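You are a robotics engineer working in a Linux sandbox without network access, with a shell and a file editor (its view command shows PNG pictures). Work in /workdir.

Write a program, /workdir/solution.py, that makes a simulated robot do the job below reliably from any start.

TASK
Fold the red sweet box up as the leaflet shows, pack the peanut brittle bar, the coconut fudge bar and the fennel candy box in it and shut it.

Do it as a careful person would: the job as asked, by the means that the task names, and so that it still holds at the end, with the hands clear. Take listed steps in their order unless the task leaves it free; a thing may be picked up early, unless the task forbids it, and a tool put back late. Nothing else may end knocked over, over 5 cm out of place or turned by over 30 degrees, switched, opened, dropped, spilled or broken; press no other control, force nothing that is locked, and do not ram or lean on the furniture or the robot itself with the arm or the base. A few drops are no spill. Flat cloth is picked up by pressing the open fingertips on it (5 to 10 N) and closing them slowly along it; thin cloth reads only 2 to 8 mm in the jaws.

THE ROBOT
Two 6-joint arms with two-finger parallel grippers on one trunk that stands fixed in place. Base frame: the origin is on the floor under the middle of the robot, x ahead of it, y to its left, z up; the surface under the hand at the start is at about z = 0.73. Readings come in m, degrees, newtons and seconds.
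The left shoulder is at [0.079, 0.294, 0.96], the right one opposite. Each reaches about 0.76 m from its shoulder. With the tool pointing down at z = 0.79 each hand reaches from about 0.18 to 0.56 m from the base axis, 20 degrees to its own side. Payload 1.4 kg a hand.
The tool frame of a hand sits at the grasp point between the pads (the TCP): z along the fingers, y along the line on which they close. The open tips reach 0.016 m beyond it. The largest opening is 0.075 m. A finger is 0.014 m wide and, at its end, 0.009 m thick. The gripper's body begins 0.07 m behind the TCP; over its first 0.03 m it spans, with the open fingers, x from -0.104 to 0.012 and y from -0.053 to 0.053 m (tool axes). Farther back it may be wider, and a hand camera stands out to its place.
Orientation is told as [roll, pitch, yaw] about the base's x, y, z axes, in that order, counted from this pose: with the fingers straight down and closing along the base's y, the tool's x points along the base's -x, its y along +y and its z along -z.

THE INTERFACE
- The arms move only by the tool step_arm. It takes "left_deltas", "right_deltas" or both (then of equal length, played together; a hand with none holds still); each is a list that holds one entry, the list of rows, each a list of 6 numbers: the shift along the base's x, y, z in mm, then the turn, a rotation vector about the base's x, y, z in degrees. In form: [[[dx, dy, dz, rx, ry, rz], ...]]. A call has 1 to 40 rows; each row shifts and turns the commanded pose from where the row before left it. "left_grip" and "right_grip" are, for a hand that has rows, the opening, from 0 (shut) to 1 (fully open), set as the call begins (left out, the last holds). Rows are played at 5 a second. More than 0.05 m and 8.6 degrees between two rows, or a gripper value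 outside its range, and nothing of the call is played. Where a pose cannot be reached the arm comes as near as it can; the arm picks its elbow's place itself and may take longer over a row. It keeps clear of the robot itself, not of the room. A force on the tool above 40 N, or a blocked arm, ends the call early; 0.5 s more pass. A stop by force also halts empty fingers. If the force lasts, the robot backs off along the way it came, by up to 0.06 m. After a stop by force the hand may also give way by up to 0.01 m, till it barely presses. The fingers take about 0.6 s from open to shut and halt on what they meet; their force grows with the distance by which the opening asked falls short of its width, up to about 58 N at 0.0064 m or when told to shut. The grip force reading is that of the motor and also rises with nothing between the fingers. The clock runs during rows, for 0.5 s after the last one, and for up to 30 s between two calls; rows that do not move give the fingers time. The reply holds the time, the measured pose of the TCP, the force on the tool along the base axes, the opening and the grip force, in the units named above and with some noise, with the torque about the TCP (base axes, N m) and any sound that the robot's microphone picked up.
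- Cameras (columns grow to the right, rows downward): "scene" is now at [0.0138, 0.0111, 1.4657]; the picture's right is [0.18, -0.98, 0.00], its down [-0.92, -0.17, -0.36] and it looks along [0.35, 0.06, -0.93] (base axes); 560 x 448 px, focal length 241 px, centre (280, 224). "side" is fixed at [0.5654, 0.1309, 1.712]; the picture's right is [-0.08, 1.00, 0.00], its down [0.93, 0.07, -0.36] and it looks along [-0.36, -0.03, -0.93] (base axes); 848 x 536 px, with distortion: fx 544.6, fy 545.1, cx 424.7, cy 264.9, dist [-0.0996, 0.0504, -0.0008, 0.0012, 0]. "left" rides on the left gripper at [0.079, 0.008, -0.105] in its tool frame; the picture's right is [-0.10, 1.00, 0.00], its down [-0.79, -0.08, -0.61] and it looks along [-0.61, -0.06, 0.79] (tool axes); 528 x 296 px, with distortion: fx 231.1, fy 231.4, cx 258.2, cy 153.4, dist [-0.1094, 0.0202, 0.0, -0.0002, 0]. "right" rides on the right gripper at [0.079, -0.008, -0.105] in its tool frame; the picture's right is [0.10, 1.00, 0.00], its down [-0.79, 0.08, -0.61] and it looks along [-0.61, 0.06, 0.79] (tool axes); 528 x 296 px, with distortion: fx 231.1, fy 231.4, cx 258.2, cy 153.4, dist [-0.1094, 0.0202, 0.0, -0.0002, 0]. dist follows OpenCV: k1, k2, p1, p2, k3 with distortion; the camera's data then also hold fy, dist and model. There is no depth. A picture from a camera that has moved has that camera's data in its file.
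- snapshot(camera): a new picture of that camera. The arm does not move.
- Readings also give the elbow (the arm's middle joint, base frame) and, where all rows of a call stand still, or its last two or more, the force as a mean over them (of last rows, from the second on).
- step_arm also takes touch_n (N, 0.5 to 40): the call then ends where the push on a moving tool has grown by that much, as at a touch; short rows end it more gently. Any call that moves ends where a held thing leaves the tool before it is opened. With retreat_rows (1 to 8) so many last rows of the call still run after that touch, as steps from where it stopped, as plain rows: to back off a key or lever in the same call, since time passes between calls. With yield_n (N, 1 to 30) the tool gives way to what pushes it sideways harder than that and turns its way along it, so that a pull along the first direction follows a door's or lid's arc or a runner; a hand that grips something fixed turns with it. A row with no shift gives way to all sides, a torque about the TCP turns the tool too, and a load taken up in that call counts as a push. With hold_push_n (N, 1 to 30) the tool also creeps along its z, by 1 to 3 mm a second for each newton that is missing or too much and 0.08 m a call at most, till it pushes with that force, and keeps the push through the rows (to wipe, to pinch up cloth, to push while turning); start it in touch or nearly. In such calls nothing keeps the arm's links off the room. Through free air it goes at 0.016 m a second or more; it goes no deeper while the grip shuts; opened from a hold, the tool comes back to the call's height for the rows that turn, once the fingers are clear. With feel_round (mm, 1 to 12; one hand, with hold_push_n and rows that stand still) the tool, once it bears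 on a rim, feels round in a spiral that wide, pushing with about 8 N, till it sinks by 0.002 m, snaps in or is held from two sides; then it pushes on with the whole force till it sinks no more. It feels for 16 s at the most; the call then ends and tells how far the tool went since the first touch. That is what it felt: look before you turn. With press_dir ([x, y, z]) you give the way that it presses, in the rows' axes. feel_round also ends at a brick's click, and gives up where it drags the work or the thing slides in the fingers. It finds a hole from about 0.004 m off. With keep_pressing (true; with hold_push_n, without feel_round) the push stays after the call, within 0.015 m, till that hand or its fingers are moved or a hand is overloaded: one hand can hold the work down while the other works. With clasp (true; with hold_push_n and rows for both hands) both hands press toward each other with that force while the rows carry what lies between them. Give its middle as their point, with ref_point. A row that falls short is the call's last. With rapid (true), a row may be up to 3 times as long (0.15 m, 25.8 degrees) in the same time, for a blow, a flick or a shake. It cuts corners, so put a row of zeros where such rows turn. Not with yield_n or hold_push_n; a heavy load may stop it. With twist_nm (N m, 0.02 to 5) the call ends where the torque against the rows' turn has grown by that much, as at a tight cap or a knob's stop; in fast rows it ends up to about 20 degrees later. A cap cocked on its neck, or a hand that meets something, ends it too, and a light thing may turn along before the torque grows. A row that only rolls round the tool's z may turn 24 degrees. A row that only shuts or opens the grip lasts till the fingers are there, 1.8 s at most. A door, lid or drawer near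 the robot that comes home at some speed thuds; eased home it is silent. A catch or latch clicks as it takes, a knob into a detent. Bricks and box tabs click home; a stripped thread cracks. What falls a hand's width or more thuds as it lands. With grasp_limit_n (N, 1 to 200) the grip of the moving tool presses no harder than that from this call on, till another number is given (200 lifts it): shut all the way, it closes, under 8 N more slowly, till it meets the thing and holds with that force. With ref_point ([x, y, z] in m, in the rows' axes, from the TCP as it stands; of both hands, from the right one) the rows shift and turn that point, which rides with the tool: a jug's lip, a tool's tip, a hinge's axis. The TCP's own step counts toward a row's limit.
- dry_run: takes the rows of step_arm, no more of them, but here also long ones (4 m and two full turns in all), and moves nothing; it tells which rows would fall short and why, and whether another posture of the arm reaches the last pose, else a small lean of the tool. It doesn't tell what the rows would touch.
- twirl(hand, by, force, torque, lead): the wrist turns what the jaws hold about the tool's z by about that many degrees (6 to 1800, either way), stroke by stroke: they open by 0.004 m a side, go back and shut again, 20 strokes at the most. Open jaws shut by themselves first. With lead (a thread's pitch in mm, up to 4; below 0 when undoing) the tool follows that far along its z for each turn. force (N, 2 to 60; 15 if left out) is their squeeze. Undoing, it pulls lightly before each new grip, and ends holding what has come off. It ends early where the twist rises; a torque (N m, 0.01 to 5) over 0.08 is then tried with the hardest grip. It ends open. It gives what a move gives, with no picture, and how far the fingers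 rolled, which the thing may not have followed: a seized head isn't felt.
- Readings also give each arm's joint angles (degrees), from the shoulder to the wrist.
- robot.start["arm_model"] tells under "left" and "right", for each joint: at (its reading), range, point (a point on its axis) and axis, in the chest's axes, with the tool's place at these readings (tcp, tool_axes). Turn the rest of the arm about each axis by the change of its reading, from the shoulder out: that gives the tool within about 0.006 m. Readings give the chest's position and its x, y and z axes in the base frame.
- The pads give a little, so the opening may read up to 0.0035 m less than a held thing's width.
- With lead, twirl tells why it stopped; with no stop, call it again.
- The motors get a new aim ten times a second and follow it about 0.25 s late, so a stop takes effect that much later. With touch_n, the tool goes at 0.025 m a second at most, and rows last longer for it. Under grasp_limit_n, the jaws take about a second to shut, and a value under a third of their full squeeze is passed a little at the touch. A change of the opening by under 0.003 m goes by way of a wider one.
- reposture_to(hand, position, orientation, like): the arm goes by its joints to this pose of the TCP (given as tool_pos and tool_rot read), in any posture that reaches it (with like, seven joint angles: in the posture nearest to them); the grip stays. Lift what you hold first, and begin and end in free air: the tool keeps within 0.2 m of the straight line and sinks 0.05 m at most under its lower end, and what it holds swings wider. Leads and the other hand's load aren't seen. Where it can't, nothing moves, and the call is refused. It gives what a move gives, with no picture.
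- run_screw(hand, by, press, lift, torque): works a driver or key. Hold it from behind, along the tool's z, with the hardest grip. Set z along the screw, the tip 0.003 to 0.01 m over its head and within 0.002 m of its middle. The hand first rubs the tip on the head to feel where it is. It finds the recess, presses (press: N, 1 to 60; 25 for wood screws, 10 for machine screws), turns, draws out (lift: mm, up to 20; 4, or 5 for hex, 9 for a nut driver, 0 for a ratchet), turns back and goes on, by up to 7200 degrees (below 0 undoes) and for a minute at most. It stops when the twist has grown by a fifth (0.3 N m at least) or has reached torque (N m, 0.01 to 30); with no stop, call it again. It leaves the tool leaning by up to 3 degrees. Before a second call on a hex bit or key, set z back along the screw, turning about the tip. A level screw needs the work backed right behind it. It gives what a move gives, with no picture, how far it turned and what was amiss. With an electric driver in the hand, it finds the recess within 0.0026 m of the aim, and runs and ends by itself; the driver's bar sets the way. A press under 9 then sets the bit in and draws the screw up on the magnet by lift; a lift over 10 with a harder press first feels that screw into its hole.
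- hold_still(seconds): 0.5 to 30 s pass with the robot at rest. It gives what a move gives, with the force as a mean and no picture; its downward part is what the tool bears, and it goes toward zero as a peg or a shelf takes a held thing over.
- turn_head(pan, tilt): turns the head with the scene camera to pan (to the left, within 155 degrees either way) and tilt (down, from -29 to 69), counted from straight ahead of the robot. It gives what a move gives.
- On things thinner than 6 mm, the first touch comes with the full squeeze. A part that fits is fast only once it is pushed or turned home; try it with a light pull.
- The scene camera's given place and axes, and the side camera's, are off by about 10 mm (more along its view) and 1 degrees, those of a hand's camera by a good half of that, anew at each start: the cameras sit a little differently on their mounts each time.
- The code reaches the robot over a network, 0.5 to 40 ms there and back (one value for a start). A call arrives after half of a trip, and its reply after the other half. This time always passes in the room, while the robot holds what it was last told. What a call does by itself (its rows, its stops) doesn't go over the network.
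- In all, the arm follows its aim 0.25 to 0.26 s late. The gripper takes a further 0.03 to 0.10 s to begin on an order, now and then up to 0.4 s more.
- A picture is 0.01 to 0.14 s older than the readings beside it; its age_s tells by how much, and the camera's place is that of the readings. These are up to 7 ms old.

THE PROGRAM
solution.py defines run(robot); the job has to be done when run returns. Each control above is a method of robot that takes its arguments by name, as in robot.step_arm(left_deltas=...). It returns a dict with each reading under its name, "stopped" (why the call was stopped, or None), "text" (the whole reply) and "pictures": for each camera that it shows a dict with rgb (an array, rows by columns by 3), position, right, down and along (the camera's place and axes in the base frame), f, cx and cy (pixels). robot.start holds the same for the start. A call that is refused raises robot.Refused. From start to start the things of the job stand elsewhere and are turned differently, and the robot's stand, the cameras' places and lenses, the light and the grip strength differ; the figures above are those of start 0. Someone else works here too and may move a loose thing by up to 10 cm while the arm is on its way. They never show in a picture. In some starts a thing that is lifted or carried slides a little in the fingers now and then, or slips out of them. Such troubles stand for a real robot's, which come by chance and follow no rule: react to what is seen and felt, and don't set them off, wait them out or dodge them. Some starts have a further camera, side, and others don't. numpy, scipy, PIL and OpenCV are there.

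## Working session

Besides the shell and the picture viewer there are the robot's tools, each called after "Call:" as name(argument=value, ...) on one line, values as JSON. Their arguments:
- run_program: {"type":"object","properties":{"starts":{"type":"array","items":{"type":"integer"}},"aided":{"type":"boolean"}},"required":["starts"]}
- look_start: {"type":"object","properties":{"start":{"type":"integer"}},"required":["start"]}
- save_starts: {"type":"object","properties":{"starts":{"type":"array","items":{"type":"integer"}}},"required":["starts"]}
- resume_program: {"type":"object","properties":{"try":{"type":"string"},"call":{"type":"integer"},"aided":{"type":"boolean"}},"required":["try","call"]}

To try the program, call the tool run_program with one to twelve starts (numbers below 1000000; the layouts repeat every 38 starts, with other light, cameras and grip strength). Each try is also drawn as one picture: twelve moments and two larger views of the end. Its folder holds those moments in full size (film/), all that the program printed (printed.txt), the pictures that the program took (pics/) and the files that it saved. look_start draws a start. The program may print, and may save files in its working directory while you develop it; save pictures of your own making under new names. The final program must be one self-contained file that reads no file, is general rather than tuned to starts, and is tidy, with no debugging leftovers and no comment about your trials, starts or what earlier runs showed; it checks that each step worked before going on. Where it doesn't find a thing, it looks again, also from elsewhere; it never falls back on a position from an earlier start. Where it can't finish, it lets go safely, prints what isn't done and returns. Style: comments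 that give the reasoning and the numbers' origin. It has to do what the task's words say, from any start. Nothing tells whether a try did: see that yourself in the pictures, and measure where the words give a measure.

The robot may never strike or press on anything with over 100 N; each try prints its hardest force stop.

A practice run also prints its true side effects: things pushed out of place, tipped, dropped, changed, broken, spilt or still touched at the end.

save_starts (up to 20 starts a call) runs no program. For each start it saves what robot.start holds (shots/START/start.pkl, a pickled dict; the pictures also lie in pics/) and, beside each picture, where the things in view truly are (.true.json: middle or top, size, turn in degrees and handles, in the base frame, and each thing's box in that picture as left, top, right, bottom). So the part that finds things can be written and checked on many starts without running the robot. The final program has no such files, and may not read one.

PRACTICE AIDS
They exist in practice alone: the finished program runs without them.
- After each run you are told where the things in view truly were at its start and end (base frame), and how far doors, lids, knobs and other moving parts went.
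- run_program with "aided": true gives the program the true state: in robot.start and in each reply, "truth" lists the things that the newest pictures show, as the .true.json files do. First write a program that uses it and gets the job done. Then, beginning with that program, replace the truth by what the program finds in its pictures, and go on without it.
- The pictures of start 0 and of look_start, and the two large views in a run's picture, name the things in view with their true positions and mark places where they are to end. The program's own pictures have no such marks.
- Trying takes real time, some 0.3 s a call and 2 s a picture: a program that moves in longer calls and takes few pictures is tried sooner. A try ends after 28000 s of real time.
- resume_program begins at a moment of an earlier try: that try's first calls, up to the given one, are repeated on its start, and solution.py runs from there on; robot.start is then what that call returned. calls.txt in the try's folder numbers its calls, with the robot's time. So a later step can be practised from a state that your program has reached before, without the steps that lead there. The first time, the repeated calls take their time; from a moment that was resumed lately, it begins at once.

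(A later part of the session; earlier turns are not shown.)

```bash
cd /workdir; ls; wc -l src/*.py; diff -r src src_102 && echo same
```

```text
__pycache__
a.txt
b.txt
build.py
built.py
core.py
dev.py
dp.py
e.py
e1_walls.py
ed.py
f0.txt
f12.txt
f16.txt
f17.txt
f18.txt
f21.txt
f22.txt
f23.txt
f24.txt
f26.txt
f28.txt
f3.txt
f31.txt
f34.txt
f35.txt
f4.txt
f7.txt
fake.py
fake0.py
feas.py
ff.sh
geo.py
lg.py
lib0.py
lk.py
model.py
mont.py
p93.py
pics
plan.py
runs
shots
solution.py
solution_097stub.py
solution_dev.py
src
src_091
src_092
src_095
src_097
src_102
start0
survey.py
t1.py
t10.py
t11.py
t12.py
t13.py
t14.py
t15.py
t16.py
t17.py
t18.py
t19.py
t2.py
t20.py
t21.py
t22.py
t23.py
t24.py
t25.py
t26.py
t27.py
t28.py
t29.py
t3.py
t30.py
t31.py
t32.py
t33.py
t34.py
t35.py
t36.py
t37.py
t38.py
t39.py
t4.py
t40.py
t41.py
t42.py
t43.py
t44.py
t45.py
t46.py
t47.py
t48.py
t49.py
t5.py
t50.py
t51.py
t52.py
t6.py
t60.py
t61.py
t62.py
t63.py
t64.py
t65.py
t66.py
t67.py
t68.py
t69.py
t7.py
t70.py
t71.py
t72.py
t73.py
t8.py
t80.py
t81.py
t82.py
t83.py
t84.py
t85.py
t9.py
v
vis0.py
vw.py
   180 src/10_geometry.py
   100 src/20_blank.py
   163 src/30_arm.py
   336 src/40_hand.py
   388 src/50_sight.py
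   329 src/60_job.py
   337 src/70_place.py
   188 src/75_sweets.py
   507 src/80_fold.py
    47 src/90_run.py
  2575 total
same
```

```bash
cd /workdir; cat src/80_fold.py
```

```text
# ---------------------------------------------------------------------------------------------------- folding

# A crease springs back to about 0.6 x (the greatest angle that it has had - 11), a little less after a short hold.
# So whatever has to stand upright by itself is folded to 150 or more and held there.

FINE_FINGER = finger_points(2, 56)
CORNER = np.array([6, 0, 16.])      # the edge of the fingertips that is lowest when the hand leans toward its camera


def touch(name, angles, spot, turn, width=0):
    """The pose with these axes in which a fingertip over a spot of a panel just touches its outside.

    With open jaws, it is the finger at +y that touches.
    """
    pose = panel(name, angles)
    point = fingertip(width)
    fingers = FINE_FINGER + Y * width / 2 if width else np.vstack([FINE_FINGER, FINE_FINGER * (1, -1, 1)])
    flat = (fingers - point) @ turn[:3, :3].T @ pose[:3, :3] + (*spot, 0)
    over = SHEET.read(OUTSIDE[NAMES.index(name)], flat) <= 0
    return at(put(pose, np.array([*spot, -flat[over, 2].max()])), turn, point)


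def fingertip(width):
    return TIP + Y * (width / 2 + 4.5) if width else TIP


def keyed(keys, value):
    """Interpolate in a table whose first column rises."""
    first, *others = np.transpose(keys)
    return [np.interp(value, first, column) for column in others]


class Straddle:
    """Lifts a panel that lies flat. One finger stands against its edge, the other presses on its crease; they squeeze
    the panel between them and tilt it up about the crease. It then stays high enough for a finger to get under it."""

    def __init__(self, edge, out, turn, tilt):
        self.edge, self.out, self.turn, self.tilt = np.array([*edge, 0.]), out, turn, tilt
        self.sign = np.sign(turn[:3, 1] @ out)              # which finger is the outer one
        self.outer = np.array([5, self.sign * OPEN / 2, 16])

    def leaning(self, angle):
        return screw(twist(np.cross(self.out, Z)), angle) @ self.turn

    def inner(self, width):
        return np.array([5, -self.sign * (width / 2 + 9), 16])

    def poses(self):
        first = at(self.edge + 4 * self.out, self.leaning(-6), self.outer)
        return [first, moved(first, 30 * Z), self.pressing()[1]]

    def pressing(self):
        return [at(self.edge - self.out, self.leaning(-2.5), self.outer),
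                at(self.edge - 68 * self.out, self.leaning(self.tilt), self.inner(55))]

    def play(self, hand):
        first, out = self.poses()[0], self.out
        hand.approach(moved(first, 30 * Z), OPEN)
        hand.job.fresh = False
        hand.move(moved(first, np.outer([8, 2], Z)), step=6)
        hand.move(first, force=.5, point=self.outer)
        hand.move(moved(first, -5 * out), force=-.5 * (Z + out), point=self.outer, step=3)
        hand.move(self.pressing()[0], force=14, point=(5, -10 * self.sign, 16))
        hand.move(grip=0, squeeze=9, wait=5)
        if hand.width < 55:                                 # the outer finger slid over the edge
            hand.move(backed(hand.there(), 8), force=0, grip=OPEN, step=8)
            hand.move(backed(hand.there(), 40), step=20)
            return
        inner = self.inner(hand.width)
        foot = put(hand.here(), inner) * (1, 1, 0) + CARD * Z
        hand.move(at(foot, self.leaning(-2.5), inner), force=18, point=inner, grip=0, squeeze=17)
        tilts = np.r_[0, np.linspace(4, self.tilt, 8)]
        hand.move(at(foot + np.outer(tilts, out) / 10, self.leaning(tilts), inner))
        if hand.width > 48:
            hand.job.wait(2)
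        foot += 8 * out
        if hand.width < 25:                                 # the jaws have slipped shut; opened under load they would jam
            hand.move(force=0)
        hand.move(at(foot + 6 * Z, self.leaning(self.tilt), inner), force=0, grip=OPEN, step=8)
        hand.move(at(foot + np.outer([8, 8, 50], Z), self.leaning([self.tilt - 15, 10, 0]), inner))


def scoop_poses(grip, angle, length, reach):
    """The way into the pinch grip(angle, reach) of a panel at this angle, the lower finger passing under its edge."""
    aim = max(angle, 45)
    pose = grip(aim, reach + 4)
    below = -pose[:3, 1] * np.sign(pose[2, 1])
    first = moved(pose, below * max(length * sin(aim - angle) - 18, 0))
    return [backed(first, 34), first, pose, grip(aim, reach)]


def scoop(hand, poses):
    hand.approach(poses[0], 50)
    hand.job.fresh = False
    hand.move(poses[1], step=12)
    hand.move(*poses[2:], grip=18, step=4)
    shut_jaws(hand)


def release(hand, width, distance):
    hand.move(grip=width, wait=2)
    hand.move(backed(hand.there(), distance))


# ---- leaflet step 2: the front and back walls

def front_pinch(angle, reach=44):
    return pinch('front', {'front': angle}, (-35, -59 - reach), rx(90) @ tilted(15, 0, 90))


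def back_pinch(angle, reach=39):
    """The back wall is taken by its ear. Past 140 the ears' lower edges jam on the side panels unless they bend back."""
    angles = {'back': angle, 'back ear': np.interp(angle, (100, 145), (0, -23))}
    return pinch('back ear', angles, (127, 59 + reach), rx(-90) @ tilted(22, 0, -90))


def overfolding_place(hand, wall, grip):
    """Where the hand can fold a wall right over; None if sweets had to be set aside for it first."""
    job, needs = hand.job, Needs(hand, [grip(angle) for angle in (90, 120, 156)], [grip(156)])
    place, _ = best_place(job, [needs], job.angles | {wall: 90})
    return None if make_way(job, lying(*way_to(job, place).T), needs.poses) else place


def overfold(hand, grip, start, place, end, force, point):
    """Fold a long wall over and bring it back upright. The table bears the push, so the box needs no holding."""
    bend(hand, grip, start, 90, 5)
    reach = put(hand.here(), TIP)[2] - CARD / 2             # how deep the jaws really hold
    if hand.other.holding:
        hand.other.retreat()                                # the lid is about to swing over that hand
        hand.other.park()
    hand.move(force=3)
    carry(hand, place, 3)
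    bend(hand, partial(grip, reach=reach), 90, 120, 5)
    bend(hand, partial(grip, reach=reach), 120, end, force, point)
    hand.job.wait(12)
    bend(hand, partial(grip, reach=reach), end, 88, 0)
    release(hand, 24, 50)


def fold_front(job):
    angle = job.angles['front']
    lift = Straddle((job.rng.uniform(18, 26), -59 - 65 * cos(angle)), -Y, rz(5) @ tilted(15, 0, 90), 48)
    poses = scoop_poses(front_pinch, max(angle, 18), 67, 44) + [front_pinch(90)]
    if angle < 18:
        hand = lay_out(job, poses + lift.poses(), lift.pressing())
    else:
        hand = lay_out(job, poses, []) if angle < 60 else arrange(job, poses)
    if hand and angle < 18:
        hand.expect({'front': 24})
        lift.play(hand)
    elif hand and (place := overfolding_place(hand, 'front', front_pinch)) is not None:
        scoop(hand, scoop_poses(front_pinch, job.angles['front'], 67, 44))
        job.expect({'front': 88, 'front ear': -20, 'left front ear': -20}, {'front': 65, 'front ear': 0, 'left front ear': 0})
        overfold(hand, front_pinch, max(angle, 45), place, 155, 7, TIP)


def fold_back(job):
    def lift(angle):
        """The back wall's only free edge is that of its ear, in the notch beside the lid's wing."""
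        return Straddle((117, 59 + 61 * cos(angle)), Y, rz(-10.7) @ tilted(10, 0, 90), 48)

    angle = job.angles['back']
    if angle < 17:
        hand = arrange(job, lift(angle).poses(), pressing=lift(angle).pressing(), held=True)
        angle = job.angles['back']
        hand.expect({'back': 20 if angle > 8 else 13, 'back ear': 7})
        return lift(angle).play(hand)
    hand = arrange(job, scoop_poses(back_pinch, angle, 57, 39) + [back_pinch(90)], held=angle < 60)
    angle, place = job.angles['back'], overfolding_place(hand, 'back', back_pinch)
    if angle > 15 and place is not None:
        scoop(hand, scoop_poses(back_pinch, angle, 57, 39))
        job.expect({'back': 88, 'back ear': -9, 'left back ear': -9}, {'back': 65})
        overfold(hand, back_pinch, max(angle, 45), place, 156, 9, 45 * Z)       # the push acts at the ear's crease


# ---- step 3: the ears

# The hand's lean, pitch and yaw at each angle of the ear: it keeps clear of the other panels.
EAR_KEYS = {'back': [(-15, 50, 0, 15), (10, 50, 0, 15), (35, 50, 20, 15), (60, 50, 30, 15), (85, 40, 38, 15),
                     (110, 24, 38, 15), (130, 20, 38, 12), (175, 20, 38, 4)],
            'front': [(-15, 30, 0, -55), (10, 30, 0, -55), (60, 12, 3, -55), (110, 20, 10, -55), (175, 20, 0, -55)]}


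def fold_ear(job, side, wall):
    """A fingertip sweeps the ear round. It pushes low and far out, or the wall would lean instead."""
    name, end = wall + ' ear', 1 if wall == 'back' else -1

    def pose_at(angle):
        return touch(name, {wall: job.angles[wall], name: angle}, (137, 75 * end), tilted(*keyed(EAR_KEYS[wall], angle)))

    poses = [moved(pose_at(-25), (45, 0, 35)), moved(pose_at(70), (60, 0, 30))]
    hand = arrange(job, poses + [pose_at(angle) for angle in (-25, 10, 35, 60, 85, 110, 152)], [side], held=True)
    start = min(hand.angles[name] - 15, 60)
    hand.approach(moved(pose_at(start), (45, 0, 35)), 0)
    hand.expect({name: 92})
    hand.move(pose_at(start), step=15)
    for angle in ramp(start, 152, 5):
        poses = [pose_at(part) for part in ramp(angle - (152 - start) / 5, angle, 3)]
        hand.move(*poses, force=-1.6 * vector(sin(angle), end * cos(angle), 0))
    job.wait(4)
    hand.move(*[pose_at(angle) for angle in ramp(152, 110, 4)], force=0)
    hand.move(pose_at(85), moved(pose_at(70), [(0, 0, 0), (20, 0, 5), (60, 0, 30)]))


def straighten_back(job, side):
    """Folding the ears pushes the back wall out, which lifts its ears into the way of the side walls. Pull it up by the lid."""
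    def pose_at(back, lid):
        return pinch('lid', {'back': back, 'lid': lid}, (68, 205), rx(-90) @ tilted(62, 0, 90))

    start = job.angles['back'], job.angles['lid']
    hand = arrange(job, [backed(pose_at(*start), 95), pose_at(*start), pose_at(95, 5)], [side], held=True)
    start = job.angles['back'], job.angles['lid']
    hand.approach(backed(pose_at(*start), 95), 40)
    hand.expect({'back': 87, 'lid': 0})
    hand.move(pose_at(*start), step=15)
    shut_jaws(hand)
    bend(hand, pose_at, start, (95, 5), -2 * Y)
    job.wait(3)
    bend(hand, pose_at, (95, 5), (88, 0), 0)
    release(hand, 40, 95)


# ---- steps 4 and 5: the double side walls

def side_angles(outer, top, inner):
    return {'outer': outer, 'top': top, 'inner': inner}


ROLLED, SPRUNG = side_angles(90, 81, 99), side_angles(52, 45, 68)       # a side wall locked, and one that sprang open again


def side_pinch(total, reach=40, outer=0):
    rest = (total - outer) / 2
    return pinch('inner', side_angles(outer, rest, rest), (165.1 + reach, 0), tilted(90, 30))


def top_pinch(outer, top, depth=160):
    """So deep a pinch that the jaws hold the narrow top strip, and its outer crease bends.
    It is toward the front, or the gripper's body would catch the lid's wing."""
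    return pinch('top', side_angles(outer, top, 0), (depth, -22), tilted(90, 22), CORNER)


def crease_side(job, side):
    """Raise the outer wall, and fold the top crease: it is stiffer than the inner one and would stay flat in the roll."""
    def lift(total):
        return Straddle((165 + 63.4 * cos(total), job.rng.uniform(-20, -10)), X, rz(-5) @ tilted(0, 25), 44)

    def measure():
        return [job.angles[on_side(name, side)] for name in ('outer', 'top', 'inner')]

    poses = scoop_poses(side_pinch, 15, 66, 40) + [side_pinch(104, outer=92), top_pinch(50, 0), top_pinch(10, 95)]
    hand = arrange(job, poses + lift(0).poses(), [side], lift(0).pressing(), held=True)
    outer, total = measure()[0], sum(measure())
    if total < 13:
        hand.expect({'outer': outer, 'inner': 22})
        return lift(total).play(hand)
    scoop(hand, scoop_poses(lambda angle, reach: side_pinch(angle, reach, outer), total, 66, 40))
    hand.expect(side_angles(49, 47, 6), side_angles(45, 2, 10))

    def pose_at(outer, total):
        return side_pinch(total, outer=outer)

    bend(hand, pose_at, (outer, max(total, 45)), (92, 104), -X)
    job.wait(3)
    bend(hand, pose_at, (92, 104), (50, 70), 0)
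    hand.move(grip=30, wait=2)
    hand.move(top_pinch(47, 14, 200), top_pinch(47, 10, 175), top_pinch(47, 8), step=10)
    hand.move(top_pinch(47, 3), grip=10)
    shut_jaws(hand)
    last = 47, 3
    for angles, push, seconds in (((35, 35), 4, 0), ((10, 95), 6, 6), ((60, 45), 0, 0), ((91, 15), -2, 6), ((55, 50), 0, 0)):
        bend(hand, top_pinch, last, angles, push * vector(sin(angles[0]), 0, -cos(angles[0])))
        hand.check_arrival(24)
        last = angles
        if seconds:
            job.wait(seconds)
    hand.move(grip=34, wait=2)
    hand.move(moved(backed(hand.there(), 80), [(-8, 0, 0), (70, 0, 10)]))


def cage(outer, top, inner):
    """The pose and opening with one fingertip on the outer wall and one on the inner wall, over the top."""
    angles = side_angles(outer, top, inner)
    low = put(panel('outer', angles), vector(122.3, -8, 0))
    highs = put(panel('inner', angles), vector(165.1 + np.arange(15, 40), -8, 0))
    high = highs[np.abs(norm(highs - low) - 72).argmin()]
    width = min(norm(high - low), 72)
    lean = min(atan2(high[2] - low[2], low[0] - high[0]), 70)
    return at(high, tilted(lean, 25), CORNER + Y * width / 2), width


def astride(height, width=9):
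    """The jaws upright astride the double wall, the outer pad on its outside."""
    return at((94.8, -8, height), tilted(0, 25), CORNER - Y * width / 2)


def roll_side(job, side):
    """The jaws roll the inner wall over the ears, squeeze the two walls together and press the tabs into their slots."""
    poses = [cage(50, 43, 13)[0], cage(90, 43, 13)[0], cage(91, 77, 62)[0], astride(22)]
    hand = arrange(job, poses + [backed(poses[0], 57)], [side], [astride(22)], held=True)
    outer, top, inner = (hand.angles[name] for name in ('outer', 'top', 'inner'))
    start = backed(cage(outer, top + 3, inner + 2)[0], 12)
    hand.approach(backed(start, 45), 72)
    hand.expect(ROLLED, SPRUNG)
    hand.move(start, step=15)
    for part, push in zip(np.split(ramp(outer, 90, 8), 2), (3, 6)):
        poses, widths = zip(*[cage(angle, top + 3, inner + 2) for angle in part])
        hand.move(*poses, force=-push * X, point=CORNER - Y * 36, step=8, turn=4)
    for total, angle, push in ((170, 62, 6), (190, 70, 5), (210, 74, 4), (230, 77, 3)):
        if total > 90 + top + inner or total == 230:
            pose, width = cage(91, angle, total - 91 - angle)
            hand.move(pose, grip=width, force=vector(-push, 0, -2), point=CORNER - Y * width / 2, step=6, turn=4)
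    press_tabs(hand)


def press_tabs(hand):
    # The tabs drag on the floor for the last degrees, which takes the full squeeze, low down.
    job = hand.job
    hand.move(astride(22, 34), grip=34, force=vector(-2, 0, -4), step=4, wait=2)
    hand.move(astride(22, 22), grip=22, force=-2 * X, wait=2)
    hand.move(astride(22), grip=0, force=0, wait=5)
    if hand.width < 12:
        # A hard squeeze holds the inner wall up by friction; under a light one it can be pushed down.
        hand.move(grip=0, squeeze=14, wait=4)
        for height, push in ((22, 12), (21, 18), (19, 22)):
            if not tabs_clicked(job):
                hand.move(astride(height), force=push, step=2, wait=2)
    hand.move(force=0)
    hand.move(grip=30, wait=3)
    hand.move(backed(hand.there(), 75), step=15)


def press_side(job, side):
    """For a side wall that stands rolled up, but is only wedged."""
    hand = arrange(job, [backed(astride(22, 34), 75), astride(22)], [side], [astride(22)], held=True)
    hand.approach(backed(astride(22, 34), 75), 34)
    hand.expect(ROLLED, SPRUNG)
    hand.move(backed(astride(22, 34), 15), step=12)
    press_tabs(hand)


def tabs_clicked(job):
    return job.clicks >= 2 * len(job.locked) + 2


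def rolled_up(job, side):
    angles = job.hands[side].angles
    return angles['outer'] > 82 and angles['outer'] + angles['top'] + angles['inner'] > 255


def fold_side(job, side):
    angles = job.hands[side].angles
    for wall in ('back', 'front'):
        if angles[wall + ' ear'] < 65 and angles['outer'] < 15:     # it has been knocked out again
            return fold_ear(job, side, wall)
    pulls = 0 if job.done[-1:] != [straighten_back] else 1 if job.done[-2:] != [straighten_back] * 2 else 2
    if rolled_up(job, side):
        step = press_side
    elif angles['outer'] < 30 or angles['top'] + angles['inner'] < 35:
        step = crease_side
    elif angles['back'] < (84.5, 81, 0)[pulls]:
        step = straighten_back
    else:
        step = roll_side
    step(job, side)
    job.done.append(step)


def side_locked(job, side):
    """A side wall is locked when both its tabs have clicked, or when it stays rolled up though pressed twice more."""
    if side not in job.locked and rolled_up(job, side) and (tabs_clicked(job) or job.done[-2:] == [press_side] * 2):
        job.locked.append(side)
        job.clicks, job.done = 2 * len(job.locked), []
        job.angles |= {on_side(name, side): angle for name, angle in (ROLLED | {'front ear': 90, 'back ear': 90}).items()}
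    return side in job.locked


# ---- steps 6 and 7: wings, flap and lid

AJAR, TUCKED = 18, 62       # angles of the lid: past the second, the flap's tip is below the rim of the front wall
SHUT, UNTUCKED = {'lid': 90, 'flap': 88}, [{'lid': 35, 'flap': 66}, {'lid': 48, 'flap': 66}]


def fold_wing(job, side):
    """One finger sweeps the wing round from behind; the jaws then squeeze it flat on the lid."""
    def turn():
        return rx(job.angles['back'] - 90) @ tilted(62, 0, 90)

    def pose_at(angle):
        # At first the push bends the lid forward with the wing.
        angles = {'back': job.angles['back'] + 4 * max(cos(angle), 0), 'lid': 8 * cos(max(angle, 0)), 'wing': angle}
        return touch('wing', angles, (128, 181), turn(), 55)

    def squeezing():
        return at(put(panel('lid', {'back': job.angles['back']}), vector(42, 181, 5)), turn())

    poses = [moved(backed(pose_at(-30), 40), 30 * X), pose_at(-30), pose_at(50), pose_at(135), squeezing()]
    hand = arrange(job, poses, [side], held=True)
    start = min(hand.angles['wing'] - 30, 20)
    hand.approach(moved(backed(pose_at(start), 40), 30 * X), 55)
    hand.expect({'wing': 100})
    hand.move(pose_at(start), step=15)
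    push = 4
    for end in (20, 50, 90, 135):
        direction = -vector(sin(end), cos(end), 0)
        hand.move(*map(pose_at, ramp(start, end, 4)), force=push * direction, point=fingertip(55), step=12)
        start, push = end, hand.insist(fingertip(55), direction)
    hand.move(squeezing(), force=0, grip=0, wait=4)
    job.wait(4)
    hand.move(grip=60, wait=2)
    hand.move(moved(hand.there(), (75, -10, 0)), step=15)
    hand.move(backed(hand.there(), 40))


def fold_flap(job):
    def pose_at(lid, flap):
        return pinch('flap', {'back': job.angles['back'], 'lid': lid, 'flap': flap}, (0, 271.5), rx(-90) @ tilted(35, 0, 90))

    # A lid that stands ajar is bent back as well, for only an upright one can be tucked in.
    ajar, start = job.angles['lid'] > AJAR, (job.angles['lid'], job.angles['flap'])
    end, rest = ((-start[0] / 2 - 6, 88), (0, start[1])) if ajar else ((-6, 88), (0, 48))
    poses = [moved(backed(pose_at(*start), 40), 25 * Z), pose_at(*start), pose_at(*end)]
    hand = arrange(job, poses if ajar else poses + shutting_poses())
    start = job.angles['lid'], job.angles['flap']
    hand.approach(moved(backed(pose_at(*start), 40), 25 * Z), 40)
    hand.expect({'lid': rest[0], 'flap': rest[1]})
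    hand.move(backed(pose_at(*start), 30), pose_at(*start), step=15)
    shut_jaws(hand)
    hand.move(force=0 if ajar else 6)
    bend(hand, pose_at, start, end, vector(0, 2, -1) if ajar else 6)
    job.wait(6 if ajar else 3)
    bend(hand, pose_at, end, rest, 0)
    release(hand, 34, 55)


def on_flap(back, lid, flap, reach):
    return put(panel('flap', {'back': back, 'lid': lid, 'flap': flap}), vector(0, 238.5 + reach, 0))


def roof(lid, reach, pitch):
    """The pose and opening with the fingertips on the roof that the lid makes with the flap, folded to 114."""
    front, across, top = on_flap(90, lid, 114, reach), vector(0, cos(pitch), sin(pitch)), panel('lid', {'back': 90, 'lid': lid})
    width = (top[:3, 3] - front) @ top[:3, 2] / (across @ top[:3, 2])
    return at(front + across * width / 2, rx(pitch) @ tilted(35, 0, 90), CORNER), width


def shutting_poses():
    first = at(on_flap(90, 0, 47, 33), tilted(35, 0, 90), CORNER + 27 * Y)
    return [moved(first, 50 * Z), first, roof(36, 42, 0)[0], roof(66, 39, 14)[0], PRESSING]


REAR = CORNER - Y * OPEN / 2
PRESSING = at((0, 15, 68), tilted(35, 0, 90), REAR)         # the rear one of the open fingers on the shut lid


def tuck_lid(job):
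    """One finger bends the flap under the lid, and the two keep it so while they lower the lid. So the flap's tip
    comes down inside the front wall; then the rear finger presses the lid home."""
    hand = arrange(job, shutting_poses())
    back, lid, flap = (job.angles[name] for name in ('back', 'lid', 'flap'))

    def pose_at(more, flap, width, reach=33):
        return at(on_flap(back, lid + more, flap, reach), tilted(35, 0, 90), CORNER + Y * width / 2)

    hand.approach(moved(pose_at(0, flap, 54), (0, -1, 53)), 54)
    hand.expect(SHUT, *UNTUCKED)
    hand.move(moved(pose_at(0, flap, 54), (0, 4, 8)), step=15)
    hand.move(pose_at(2, max(flap, 65), 54), pose_at(6, 92, 54), force=5, point=CORNER + 27 * Y, step=10)
    hand.move(pose_at(8, 97, 40, 38), grip=40, wait=1)
    pose, width = roof(lid + 12, 42, 0)
    hand.move(pose, force=vector(0, 2.5, -6), point=CORNER, step=6, wait=3)
    for angle, reach, pitch in ((25, 42, 0), (36, 42, 0), (46, 42, 5), (56, 41, 10), (66, 39, 14)):
        if angle > lid + 16:
            pose, width = roof(angle, reach, pitch)
            hand.move(pose, grip=width, force=vector(0, 1.5, -6), point=CORNER, step=8)
    for _ in range(5):
        short = put(hand.here(), CORNER + Y * width / 2)[2] - 72       # lower, the flap is well inside the front wall
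        if short < 2:
            break
        hand.move(moved(hand.there(), -min(short + 2, 8) * Z), step=4)
    # The front finger lets go only when the rear one has the lid down at 70 degrees or so. That takes 8 N.
    rear = CORNER - Y * hand.width / 2
    spot = vector(0, min(put(hand.here(), rear)[1], 22), 79)
    hand.move(at(spot, rx(4) @ tilted(35, 0, 90), rear), force=vector(0, -1, -8), point=rear, step=3)
    hand.insist(rear, -Z, 13)
    hand.move(at(spot, tilted(35, 0, 90), REAR), grip=OPEN, step=4)
    press_home(hand)


def press_home(hand):
    hand.move(PRESSING, force=7, point=REAR, step=5)
    hand.insist(REAR, -Z, 12)
    if put(hand.here(), REAR)[2] < 76:
        hand.job.wait(8)
    else:                                                   # the flap stands on the front wall
        hand.expect(*UNTUCKED)
    hand.move(moved(hand.here(), 2 * Z), force=0)
    hand.move(moved(hand.there(), (0, -5, 70)), step=15)


def shut_lid(job):
    if job.angles['lid'] < TUCKED:
        return fold_flap(job) if job.angles['lid'] > AJAR else tuck_lid(job)
    hand = arrange(job, [PRESSING, moved(PRESSING, 60 * Z)])
    hand.approach(moved(PRESSING, 60 * Z), OPEN)
    hand.expect(SHUT, *UNTUCKED)
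    press_home(hand)
```

```bash
cd /workdir; cat src/70_place.py src/90_run.py
```

```text
# ---------------------------------------------------------------------------------------------------- moving the box

def pinch(name, angles, spot, turn, point=TIP):
    """The pose that pinches a panel; the spot and the tool's axes are given as on the flat blank."""
    return panel(name, angles) @ at((*spot, CARD / 2), turn, point)


def bend(hand, pose_at, start, end, force, point=TIP):
    """Follow pose_at from one set of angles to another."""
    count = 1 + int(np.abs(np.subtract(end, start)).max() / 5)
    hand.move(*[pose_at(*np.atleast_1d(angles)) for angles in ramp(start, end, count)], force=force, point=point,
              turn=6, step=12)


def shut_jaws(hand):
    hand.move(grip=0, wait=3)
    if not .8 < hand.width < 6:
        raise Trouble('the jaws missed the card')


# The box is held and carried by its front wall. A grip is a place along that wall and the hand's lean.
ASIDE = 50, 45                                  # this one leaves room for the other hand
GRIPS = ASIDE, (30, 20), (0, 0), (-30, -20)


def front_grip(grip, front=90, base=0):
    """Where the box is rocked back, the jaws come down upright all the same."""
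    x, lean = grip
    return pinch('front', {'base': base, 'front': front}, (x, -103), rx(90 + base) @ tilted(lean, 0, 90))


def over(pose):
    return moved(backed(pose, 45), 10 * Z)


def holding_poses(grip, angles):
    """Left alone, the box rocks back until a half raised lid lies on the table."""
    first = front_grip(grip, angles['front'], angles['back'] if 5 < angles['back'] < 45 else angles['base'])
    return np.array([front_grip(grip), first, over(first)])


def holding_ease(hand, grip, angles, boxes):
    return np.min([hand.ease(hand.world(pose, boxes)) for pose in holding_poses(grip, angles)], 0)


class Needs:
    """The poses that a hand has to take at the box, those in which it presses hard, and whether the other holds the box."""

    def __init__(self, hand, poses, pressing=(), held=False):
        self.hand, self.held = hand, held
        self.poses = [(hand, pose, 0) for pose in poses] + [(hand, pose, 20) for pose in pressing]
        if held:
            self.poses += [(hand.other, pose, 0) for pose in holding_poses(ASIDE, hand.job.angles)]


PLACES = vector(*np.mgrid[270:560:15, -280:281:20, -204:25:6]).reshape(-1, 3)
AMPLE = 12                  # degrees of ease beyond which one place for the box is as good as another


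def rate(job, places, needs, angles=None):
    """How well each place of the box (x, y, yaw) suits the needs, as the least ease that it leaves."""
    angles, boxes = angles or job.angles, lying(*places.T)
    ease = np.minimum(FLOOR.read(job.room.table, put(boxes, OUTLINES[0])).min(-1) / 2, AMPLE)

    def limit(measure):
        """Hopeless places are not looked at any further."""
        left = np.flatnonzero(ease > -8)
        if len(left):
            ease[left] = np.minimum(ease[left], measure(left))

    def commanded(hand, pose, force, left):
        world = hand.world(pose, boxes[left])
        return hand.pressing(world, force) if force else world

    def arm_gap(left):
        links = {RIGHT: [], LEFT: []}
        for hand, pose, force in needs.poses:
            links[hand.side].append(hand.links(hand.inverse(commanded(hand, pose, force, left)))[:, ::2])
        return np.min([norm(a[:, :, None] - b[:, None]).min((1, 2)) for a in links[RIGHT] for b in links[LEFT]], 0)

    for hand, pose, force in needs.poses:
        limit(lambda left: hand.ease(commanded(hand, pose, force, left)))
        if put(pose, TIP)[2] < 5:                           # these fingertips have to stand on the table
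            limit(lambda left: FLOOR.read(job.room.table, put(hand.world(pose, boxes[left]), TIP)) / 3)
    limit(lambda left: job.room.clearance(put(boxes[left], rim(angles))).min(-1) / 3)
    if angles['front'] > 60:                                # carried by that wall, the box goes the straight way
        limit(lambda left: job.room.clearance(put(lying(*way_to(job, places[left], 4)[:3].T), rim(angles))).min((1, 2)))
    if needs.held:
        limit(lambda left: (arm_gap(left) - ARM_GAP) / 2)
    elif angles['front'] > 60:                              # some hand has to be able to fetch the box from there
        limit(lambda left: np.max([holding_ease(hand, grip, angles, boxes[left])
                                   for hand in job.hands.values() for grip in GRIPS], 0))
    # The wrist's motor should keep off the lid: coming down on its edge, it is held up.
    left = np.flatnonzero(ease > 0)
    motors = np.array([hand.motor(hand.world(pose, boxes[left])) for hand, pose, _ in needs.poses])
    gaps = card_distance(dot(np.swapaxes(boxes[left, :3, :3], 1, 2), (motors - boxes[left, :3, 3])[..., None, :]), angles)
    ease[left] *= np.interp(gaps.min(0), (30, 48), (.45, 1))
    for place in job.awkward:
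        ease -= 8 * (effort(place, places) < .5)
    return ease


def effort(start, places):
    return norm(places[..., :2] - start[:2]) / 100 + np.abs(wrap(places[..., 2] - start[2])) / 30


def best_place(job, choices, angles=None):
    """Among places and choices of needs, the pair that suits best. The box is not moved for a small gain."""
    places = np.vstack([place_of(job.box), PLACES])
    eases = np.array([rate(job, places, needs, angles) for needs in choices])
    scores = eases + 4 * np.minimum(eases - 5, 0) - effort(places[0], places)
    scores[:, 0] += AMPLE * (eases[:, 0] > 6)
    for name, pose in job.sweets.items():                   # nor does it go for little where a sweet has to make way
        if name not in job.packed:
            points = put(inv(lying(*places.T)) @ pose, solid(name)[4:])
            scores -= 2 * (1 + job.moves.count(name)) * (card_distance(points, angles or job.angles).min(-1) < 25)
    choice, i = np.unravel_index(scores.argmax(), scores.shape)
    return places[i], choices[choice]


def way_to(job, place, count=12):
    change = place - place_of(job.box)
    change[..., 2] = wrap(change[..., 2])
    return place_of(job.box) + np.multiply.outer(ramp(0, 1, count), change)


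def carry(hand, place, force):
    """Slide the box over the table by the panel in the jaws."""
    job, grip = hand.job, inv(hand.job.box) @ hand.aim
    hand.clear_way()
    way = way_to(job, place, 2 + int(4 * effort(place_of(job.box), place)))
    job.fresh = False
    try:
        hand.go(lying(*way.T) @ grip, force=force, step=18, turn=5)
    finally:
        job.move_box(lying(*place_of(hand.pose() @ inv(grip))))
    hand.go(job.box @ grip)             # friction leaves the soft arm a little short; it must not go on pulling


def hold(hand, grip):
    job = hand.job
    if hand.holding == grip:
        return
    job.let_go()
    job.look()
    hand.clear_way()
    start = job.angles['front'], job.angles['base']
    pose = front_grip(grip, *start)
    hand.approach(over(pose), 34)
    job.fresh, hand.holding = False, grip
    hand.move(backed(pose, 30), pose, step=12)
    shut_jaws(hand)
    bend(hand, partial(front_grip, grip), start, (90, 0), 2)
    job.angles |= {'front': 90, 'base': 0}


def drag(job, starts, ways, gains):
    """Press the shut fingertips on one of the starts and draw them along a way of high gain. They lean as they must."""
    job.let_go()
    count = 4000
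    turns, starts, chosen = random_turns(job.rng, count), job.rng.choice(starts, count), job.rng.integers(len(ways), size=count)
    ends = starts + (ways + 12 * unit(ways))[chosen]        # the soft arm trails by that much
    fingers = put(turns, np.vstack(hand_parts(0)[:2]))
    poses = moved(turns[:, None], np.stack([starts, ends], 1) - fingers[range(count), fingers[..., 2].argmin(1), None])
    points = put(poses[:, 0], np.vstack(hand_parts(0))[::3])
    gaps = [job.card_distance(points), *[sweet_distance(name, pose, points) for name, pose in job.sweets.items()]]
    gaps = np.where(points[..., 2] > starts[:, 2:] + 12, np.min(gaps, 0), 15).min(-1)
    options = []
    for hand in job.hands.values():
        ease = np.minimum(np.minimum(hand.ease(poses), hand.ease(backed(poses, 35))).min(1), gaps - 3)
        scores = np.minimum(ease, 8) - 8 * turns[:, 2, 2] + 20 * gains[chosen]
        options += [(scores[i], hand, poses[i]) for i in np.flatnonzero(ease > 1)]
    if not options:
        raise Trouble('no fingertip can get at what is to be moved')
    _, hand, (first, last) = max(options, key=lambda option: option[0])
    hand.clear_way()
    hand.travel(backed(first, 35), 0)
    job.fresh = False
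    hand.go(backed(first, 3), step=10)
    hand.go(first, force=3)
    hand.go(last, step=10)
    hand.go(backed(hand.pose(), 4), force=0)
    hand.go(backed(hand.aim, 35), step=12)


def tow(job, place):
    """Where no hand can get at the front wall, a fingertip on the box's floor drags it some way toward a place."""
    way = 55 * unit((place - place_of(job.box)) * (1, 1, 0))
    drag(job, put(job.box, vector([-50, 0, 50], [[-20], [10], [35]], CARD).reshape(-1, 3)), way[None], np.ones(1))
    job.move_box(moved(job.box, .7 * way))
    raise Trouble('the box had to be towed')


def bring(job, place, keeper):
    """Carry the box to a place, changing hands where one cannot go on. The keeper is to hold it there, if any is."""
    for _ in range(4):
        if effort(place_of(job.box), place) < .2:
            return
        way = np.vstack([place_of(job.box), way_to(job, place)])
        eases = {(hand, grip): hand.ease(hand.world(front_grip(grip), lying(*way.T)))
                 for hand in job.hands.values() for grip in GRIPS}
        for (hand, grip), ease in eases.items():
            if hand.holding != grip:
                ease[0] = holding_ease(hand, grip, job.angles, job.box)
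        least = np.clip(np.max([*eases.values()], 0).min() - .5, -3, 3)
        counts = {option: np.cumprod(ease > least).sum() for option, ease in eases.items()}
        hand, grip = max(counts, key=lambda option: (counts[option], option[0].holding == option[1],
                                                     option == (keeper, ASIDE), min(eases[option].min(), 8)))
        if counts[hand, grip] < 2:
            tow(job, place)
        hold(hand, grip)
        carry(hand, way[counts[hand, grip] - 1], 2)


def arrange(job, poses, sides=(RIGHT, LEFT), pressing=(), held=False):
    """Put the box where one hand can take these poses, with the other holding it if need be. Returns that hand."""
    place, needs = best_place(job, [Needs(job.hands[side], poses, pressing, held) for side in sides])
    hand = needs.hand
    make_way(job, lying(*way_to(job, place).T), needs.poses)
    bring(job, place, hand.other if held else None)
    if held:
        hold(hand.other, ASIDE)
        hand.other.move(force=8)
    else:
        job.let_go()
    job.look()
    hand.clear_way()
    return hand


# ---- The flat blank offers nothing to grip, so a fingertip on the table shoves its edge.

GYRATION = 150              # friction resists the blank's turning as if it all acted this far from its middle


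def list_shoves():
    """For pushes square to the blank's straight edges: the fingertip's spot, its direction, and the blank's motions."""
    outside = np.min(OUTSIDE, 0)
    points, normals = (values[EDGE_IS_CUT][::3] for values in (EDGE_POINTS * (1, 1, 0), EDGE_NORMALS))
    tangents = np.cross(normals, Z)
    good = np.all([SHEET.read(outside, points + 17 * normals) > 14]
                  + [np.abs(SHEET.read(outside, points + along * tangents)) < 2 for along in (-12, 12)], 0)
    for point, normal in zip(points[good], normals[good]):
        for direction in put(rz([-12, 0, 12]), -normal):
            turning = np.cross(point - MIDDLE, direction)[2] / GYRATION ** 2 + 1e-6
            pivot = twist(Z, MIDDLE + np.cross(Z, direction) / turning)
            lever = norm(put(pivot, point))
            for length in (20, 45, 75, 110, 150):           # of the fingertip's way
                yield point + 8 * normal, direction, screw(pivot, np.linspace(0, length, 8) * np.sign(turning) / lever / DEG)


def shove_poses(hand, places, directions):
    """Poses for a fingertip at the places, and their ease. Tilted into its push, a fingertip rides over the card."""
    away = (places - hand.pivots[0]) * (1, 1, 0)
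    tilt = np.clip((norm(away).max(-1) - 420) / 4.5, 0, np.where(dot(unit(away[:, 0]), directions) < .2, 30, 6))
    poses = np.array([hand.upright(places + Z * 5 * sin(tilt)[:, None, None], tilt[:, None], yaw) for yaw in (0, 70, -70)])
    ease = np.minimum(hand.ease(poses[:, :, ::2]), FLOOR.read(hand.job.room.table, places[:, ::2]) / 3).min(-1)
    best = np.minimum(ease, 8).argmax(0), np.arange(len(places))
    return poses[best], ease[best]


SHOVE_SPOTS, SHOVE_DIRECTIONS, SHOVE_MOTIONS = map(np.array, zip(*list_shoves()))
REACH = Grid((96, -720), (720, 720), 12)


def shove_ways(box):
    """For each push from this pose of the blank: its poses on the way, and the fingertip's places from 9 mm before."""
    boxes = box @ SHOVE_MOTIONS
    ways = dot(boxes[..., :3, :3], SHOVE_SPOTS[:, None, None]) + boxes[..., :3, 3]
    return boxes, np.concatenate([put(box, SHOVE_SPOTS - 9 * SHOVE_DIRECTIONS)[:, None], ways], 1)


def first_shove(job, goals, reachable):
    """Which of the reachable pushes begins the best series toward one of the goal places, by a best-first search."""
    def coordinates(boxes):
        return np.concatenate([put(boxes, MIDDLE)[..., :2], GYRATION * boxes[..., :2, 0]], -1)

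    tree, edge, cells = cKDTree(coordinates(lying(*goals.T))), rim({}), REACH.points.reshape(-1, 1, 3)
    maps = [shove_poses(hand, cells, -X + 0 * cells[:, 0])[1].reshape(REACH.shape) > 5 for hand in job.hands.values()]
    queue, seen, best = [(0, 0, -1, 0, job.box)], set(), (np.inf, None)
    while queue and len(seen) < 250 and queue[0][0] < best[0]:
        _, spent, first, _, box = heappop(queue)
        if (cell := tuple(coordinates(box) // 24)) in seen:
            continue
        seen.add(cell)
        boxes, ways = shove_ways(box)
        pushes = np.flatnonzero(reachable if first < 0 else np.any([REACH.read(reach, ways).all(1) for reach in maps], 0))
        room = job.room.clearance(put(boxes[pushes], edge)).min(-1)
        table = FLOOR.read(job.room.table, put(boxes[pushes], MIDDLE))
        pushes = pushes[(room.min(1) >= np.minimum(room[:, 0] - 4, 15)) & (table[:, -1] >= np.minimum(table[:, 0], 70))]
        for i, left in zip(pushes, tree.query(coordinates(boxes[pushes, -1]))[0]):
            # Pushes go less true the longer they are, and the first one should bring some gain of its own.
            cost = spent + 15 + .03 * norm(ways[i, -1] - ways[i, 0]) + .2 * left * (first < 0)
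            heappush(queue, (cost + left, cost, i if first < 0 else first, len(queue) + 1e6 * len(seen), boxes[i, -1]))
            best = min(best, (cost + 3 * left, i if first < 0 else first))
    if best[1] is None:
        raise Trouble('the blank cannot be shoved')
    return best[1]


def shove(job, goals):
    """Push the blank once, on its way to one of the goal places."""
    (boxes, ways), directions = shove_ways(job.box), SHOVE_DIRECTIONS @ job.box[:3, :3].T
    plans = {hand: shove_poses(hand, ways, directions) for hand in job.hands.values()}
    i = first_shove(job, goals, np.max([ease for _, ease in plans.values()], 0) > 4)
    hand = max(plans, key=lambda hand: plans[hand][1][i])
    poses = plans[hand][0][i]
    if make_way(job, boxes[i], [], ways[i]):
        return
    hand.clear_way()
    hand.travel(moved(poses[0], 30 * Z), 0)
    job.fresh = False
    hand.go(moved(poses[0], 2 * Z), step=10)
    hand.go(poses[0], force=1)
    rise = 0
    for part in np.array_split(np.arange(1, 9), 3):
        hand.go(moved(poses[part], rise * Z), step=12)
        while hand.lag() > 12 and rise < 6:                 # the fingertip sticks to the table
            rise += 1.5
            hand.go(moved(poses[part[-1]], rise * Z))
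        job.move_box(boxes[i, part[-1] - 1])
        if hand.lag() > 25:                                 # the blank has met something
            break
    hand.go(moved(hand.pose(), 35 * Z - 5 * directions[i]), force=0, step=12)


def lay_out(job, poses, pressing):
    """The hand that can take these poses at the flat blank; if neither can, None, after a shove toward a better place."""
    choices = [Needs(hand, poses, pressing) for hand in job.hands.values()]
    places = np.vstack([place_of(job.box), PLACES])
    scores = np.array([rate(job, places, needs) for needs in choices])
    if scores[:, 0].max() < min(scores.max() - 4, 5):
        return shove(job, places[scores.max(0) > min(scores.max() - 1.5, 10)])
    needs = choices[scores[:, 0].argmax()]
    if not make_way(job, job.box[None], needs.poses):
        needs.hand.clear_way()
        return needs.hand
# ---------------------------------------------------------------------------------------------------- the job

def stages(job):
    """The job in the leaflet's order: what to reach, how to tell that it is reached, the step, and how often to try it."""
    def past(name, angle, side=RIGHT):
        return lambda: job.angles[on_side(name, side)] > angle

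    yield 'raise the front wall', past('front', 80), partial(fold_front, job), 32
    yield 'raise the back wall', past('back', 84), partial(fold_back, job), 12
    for side, wall in ((RIGHT, 'back'), (RIGHT, 'front'), (LEFT, 'back'), (LEFT, 'front')):
        yield f'fold in the {wall} ears', past(wall + ' ear', 75, side), partial(fold_ear, job, side, wall), 6
    for side in (LEFT, RIGHT):
        yield 'lock the side walls', partial(side_locked, job, side), partial(fold_side, job, side), 16
    for name in SWEETS:
        yield f'pack the {name}', partial(job.packed.__contains__, name), partial(pack, job, name), 10
    for side in (RIGHT, LEFT):
        yield "fold in the lid's wings", past('wing', 88, side), partial(fold_wing, job, side), 6
    yield 'fold the tuck flap', past('flap', 35), partial(fold_flap, job), 6
    yield 'shut the lid', past('lid', 86), partial(shut_lid, job), 10


def persist(job, reached, step, tries):
    """Look, and take the step again, until its aim is reached. Tells whether it was."""
    job.awkward = []
    for attempt in range(tries + 1):
        try:
            if job.tints:
                job.look()
            if reached():
                return True
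            if attempt < tries:
                step()
        except Trouble as trouble:
            print('trouble:', trouble)
            if isinstance(trouble, OutOfReach) and job.tints:
                job.awkward.append(place_of(job.box))
            job.recover()
    return False


def run(robot):
    job = Job(robot)
    todo = [('find the blank and the sweets', lambda: job.fresh, job.survey, 3), *stages(job)]
    while todo and persist(job, *todo[0][1:]):
        todo.pop(0)
    job.recover()
    print('Not done: ' + ', '.join(dict.fromkeys(stage[0] for stage in todo)) if todo else 'The box is packed and shut.')
```

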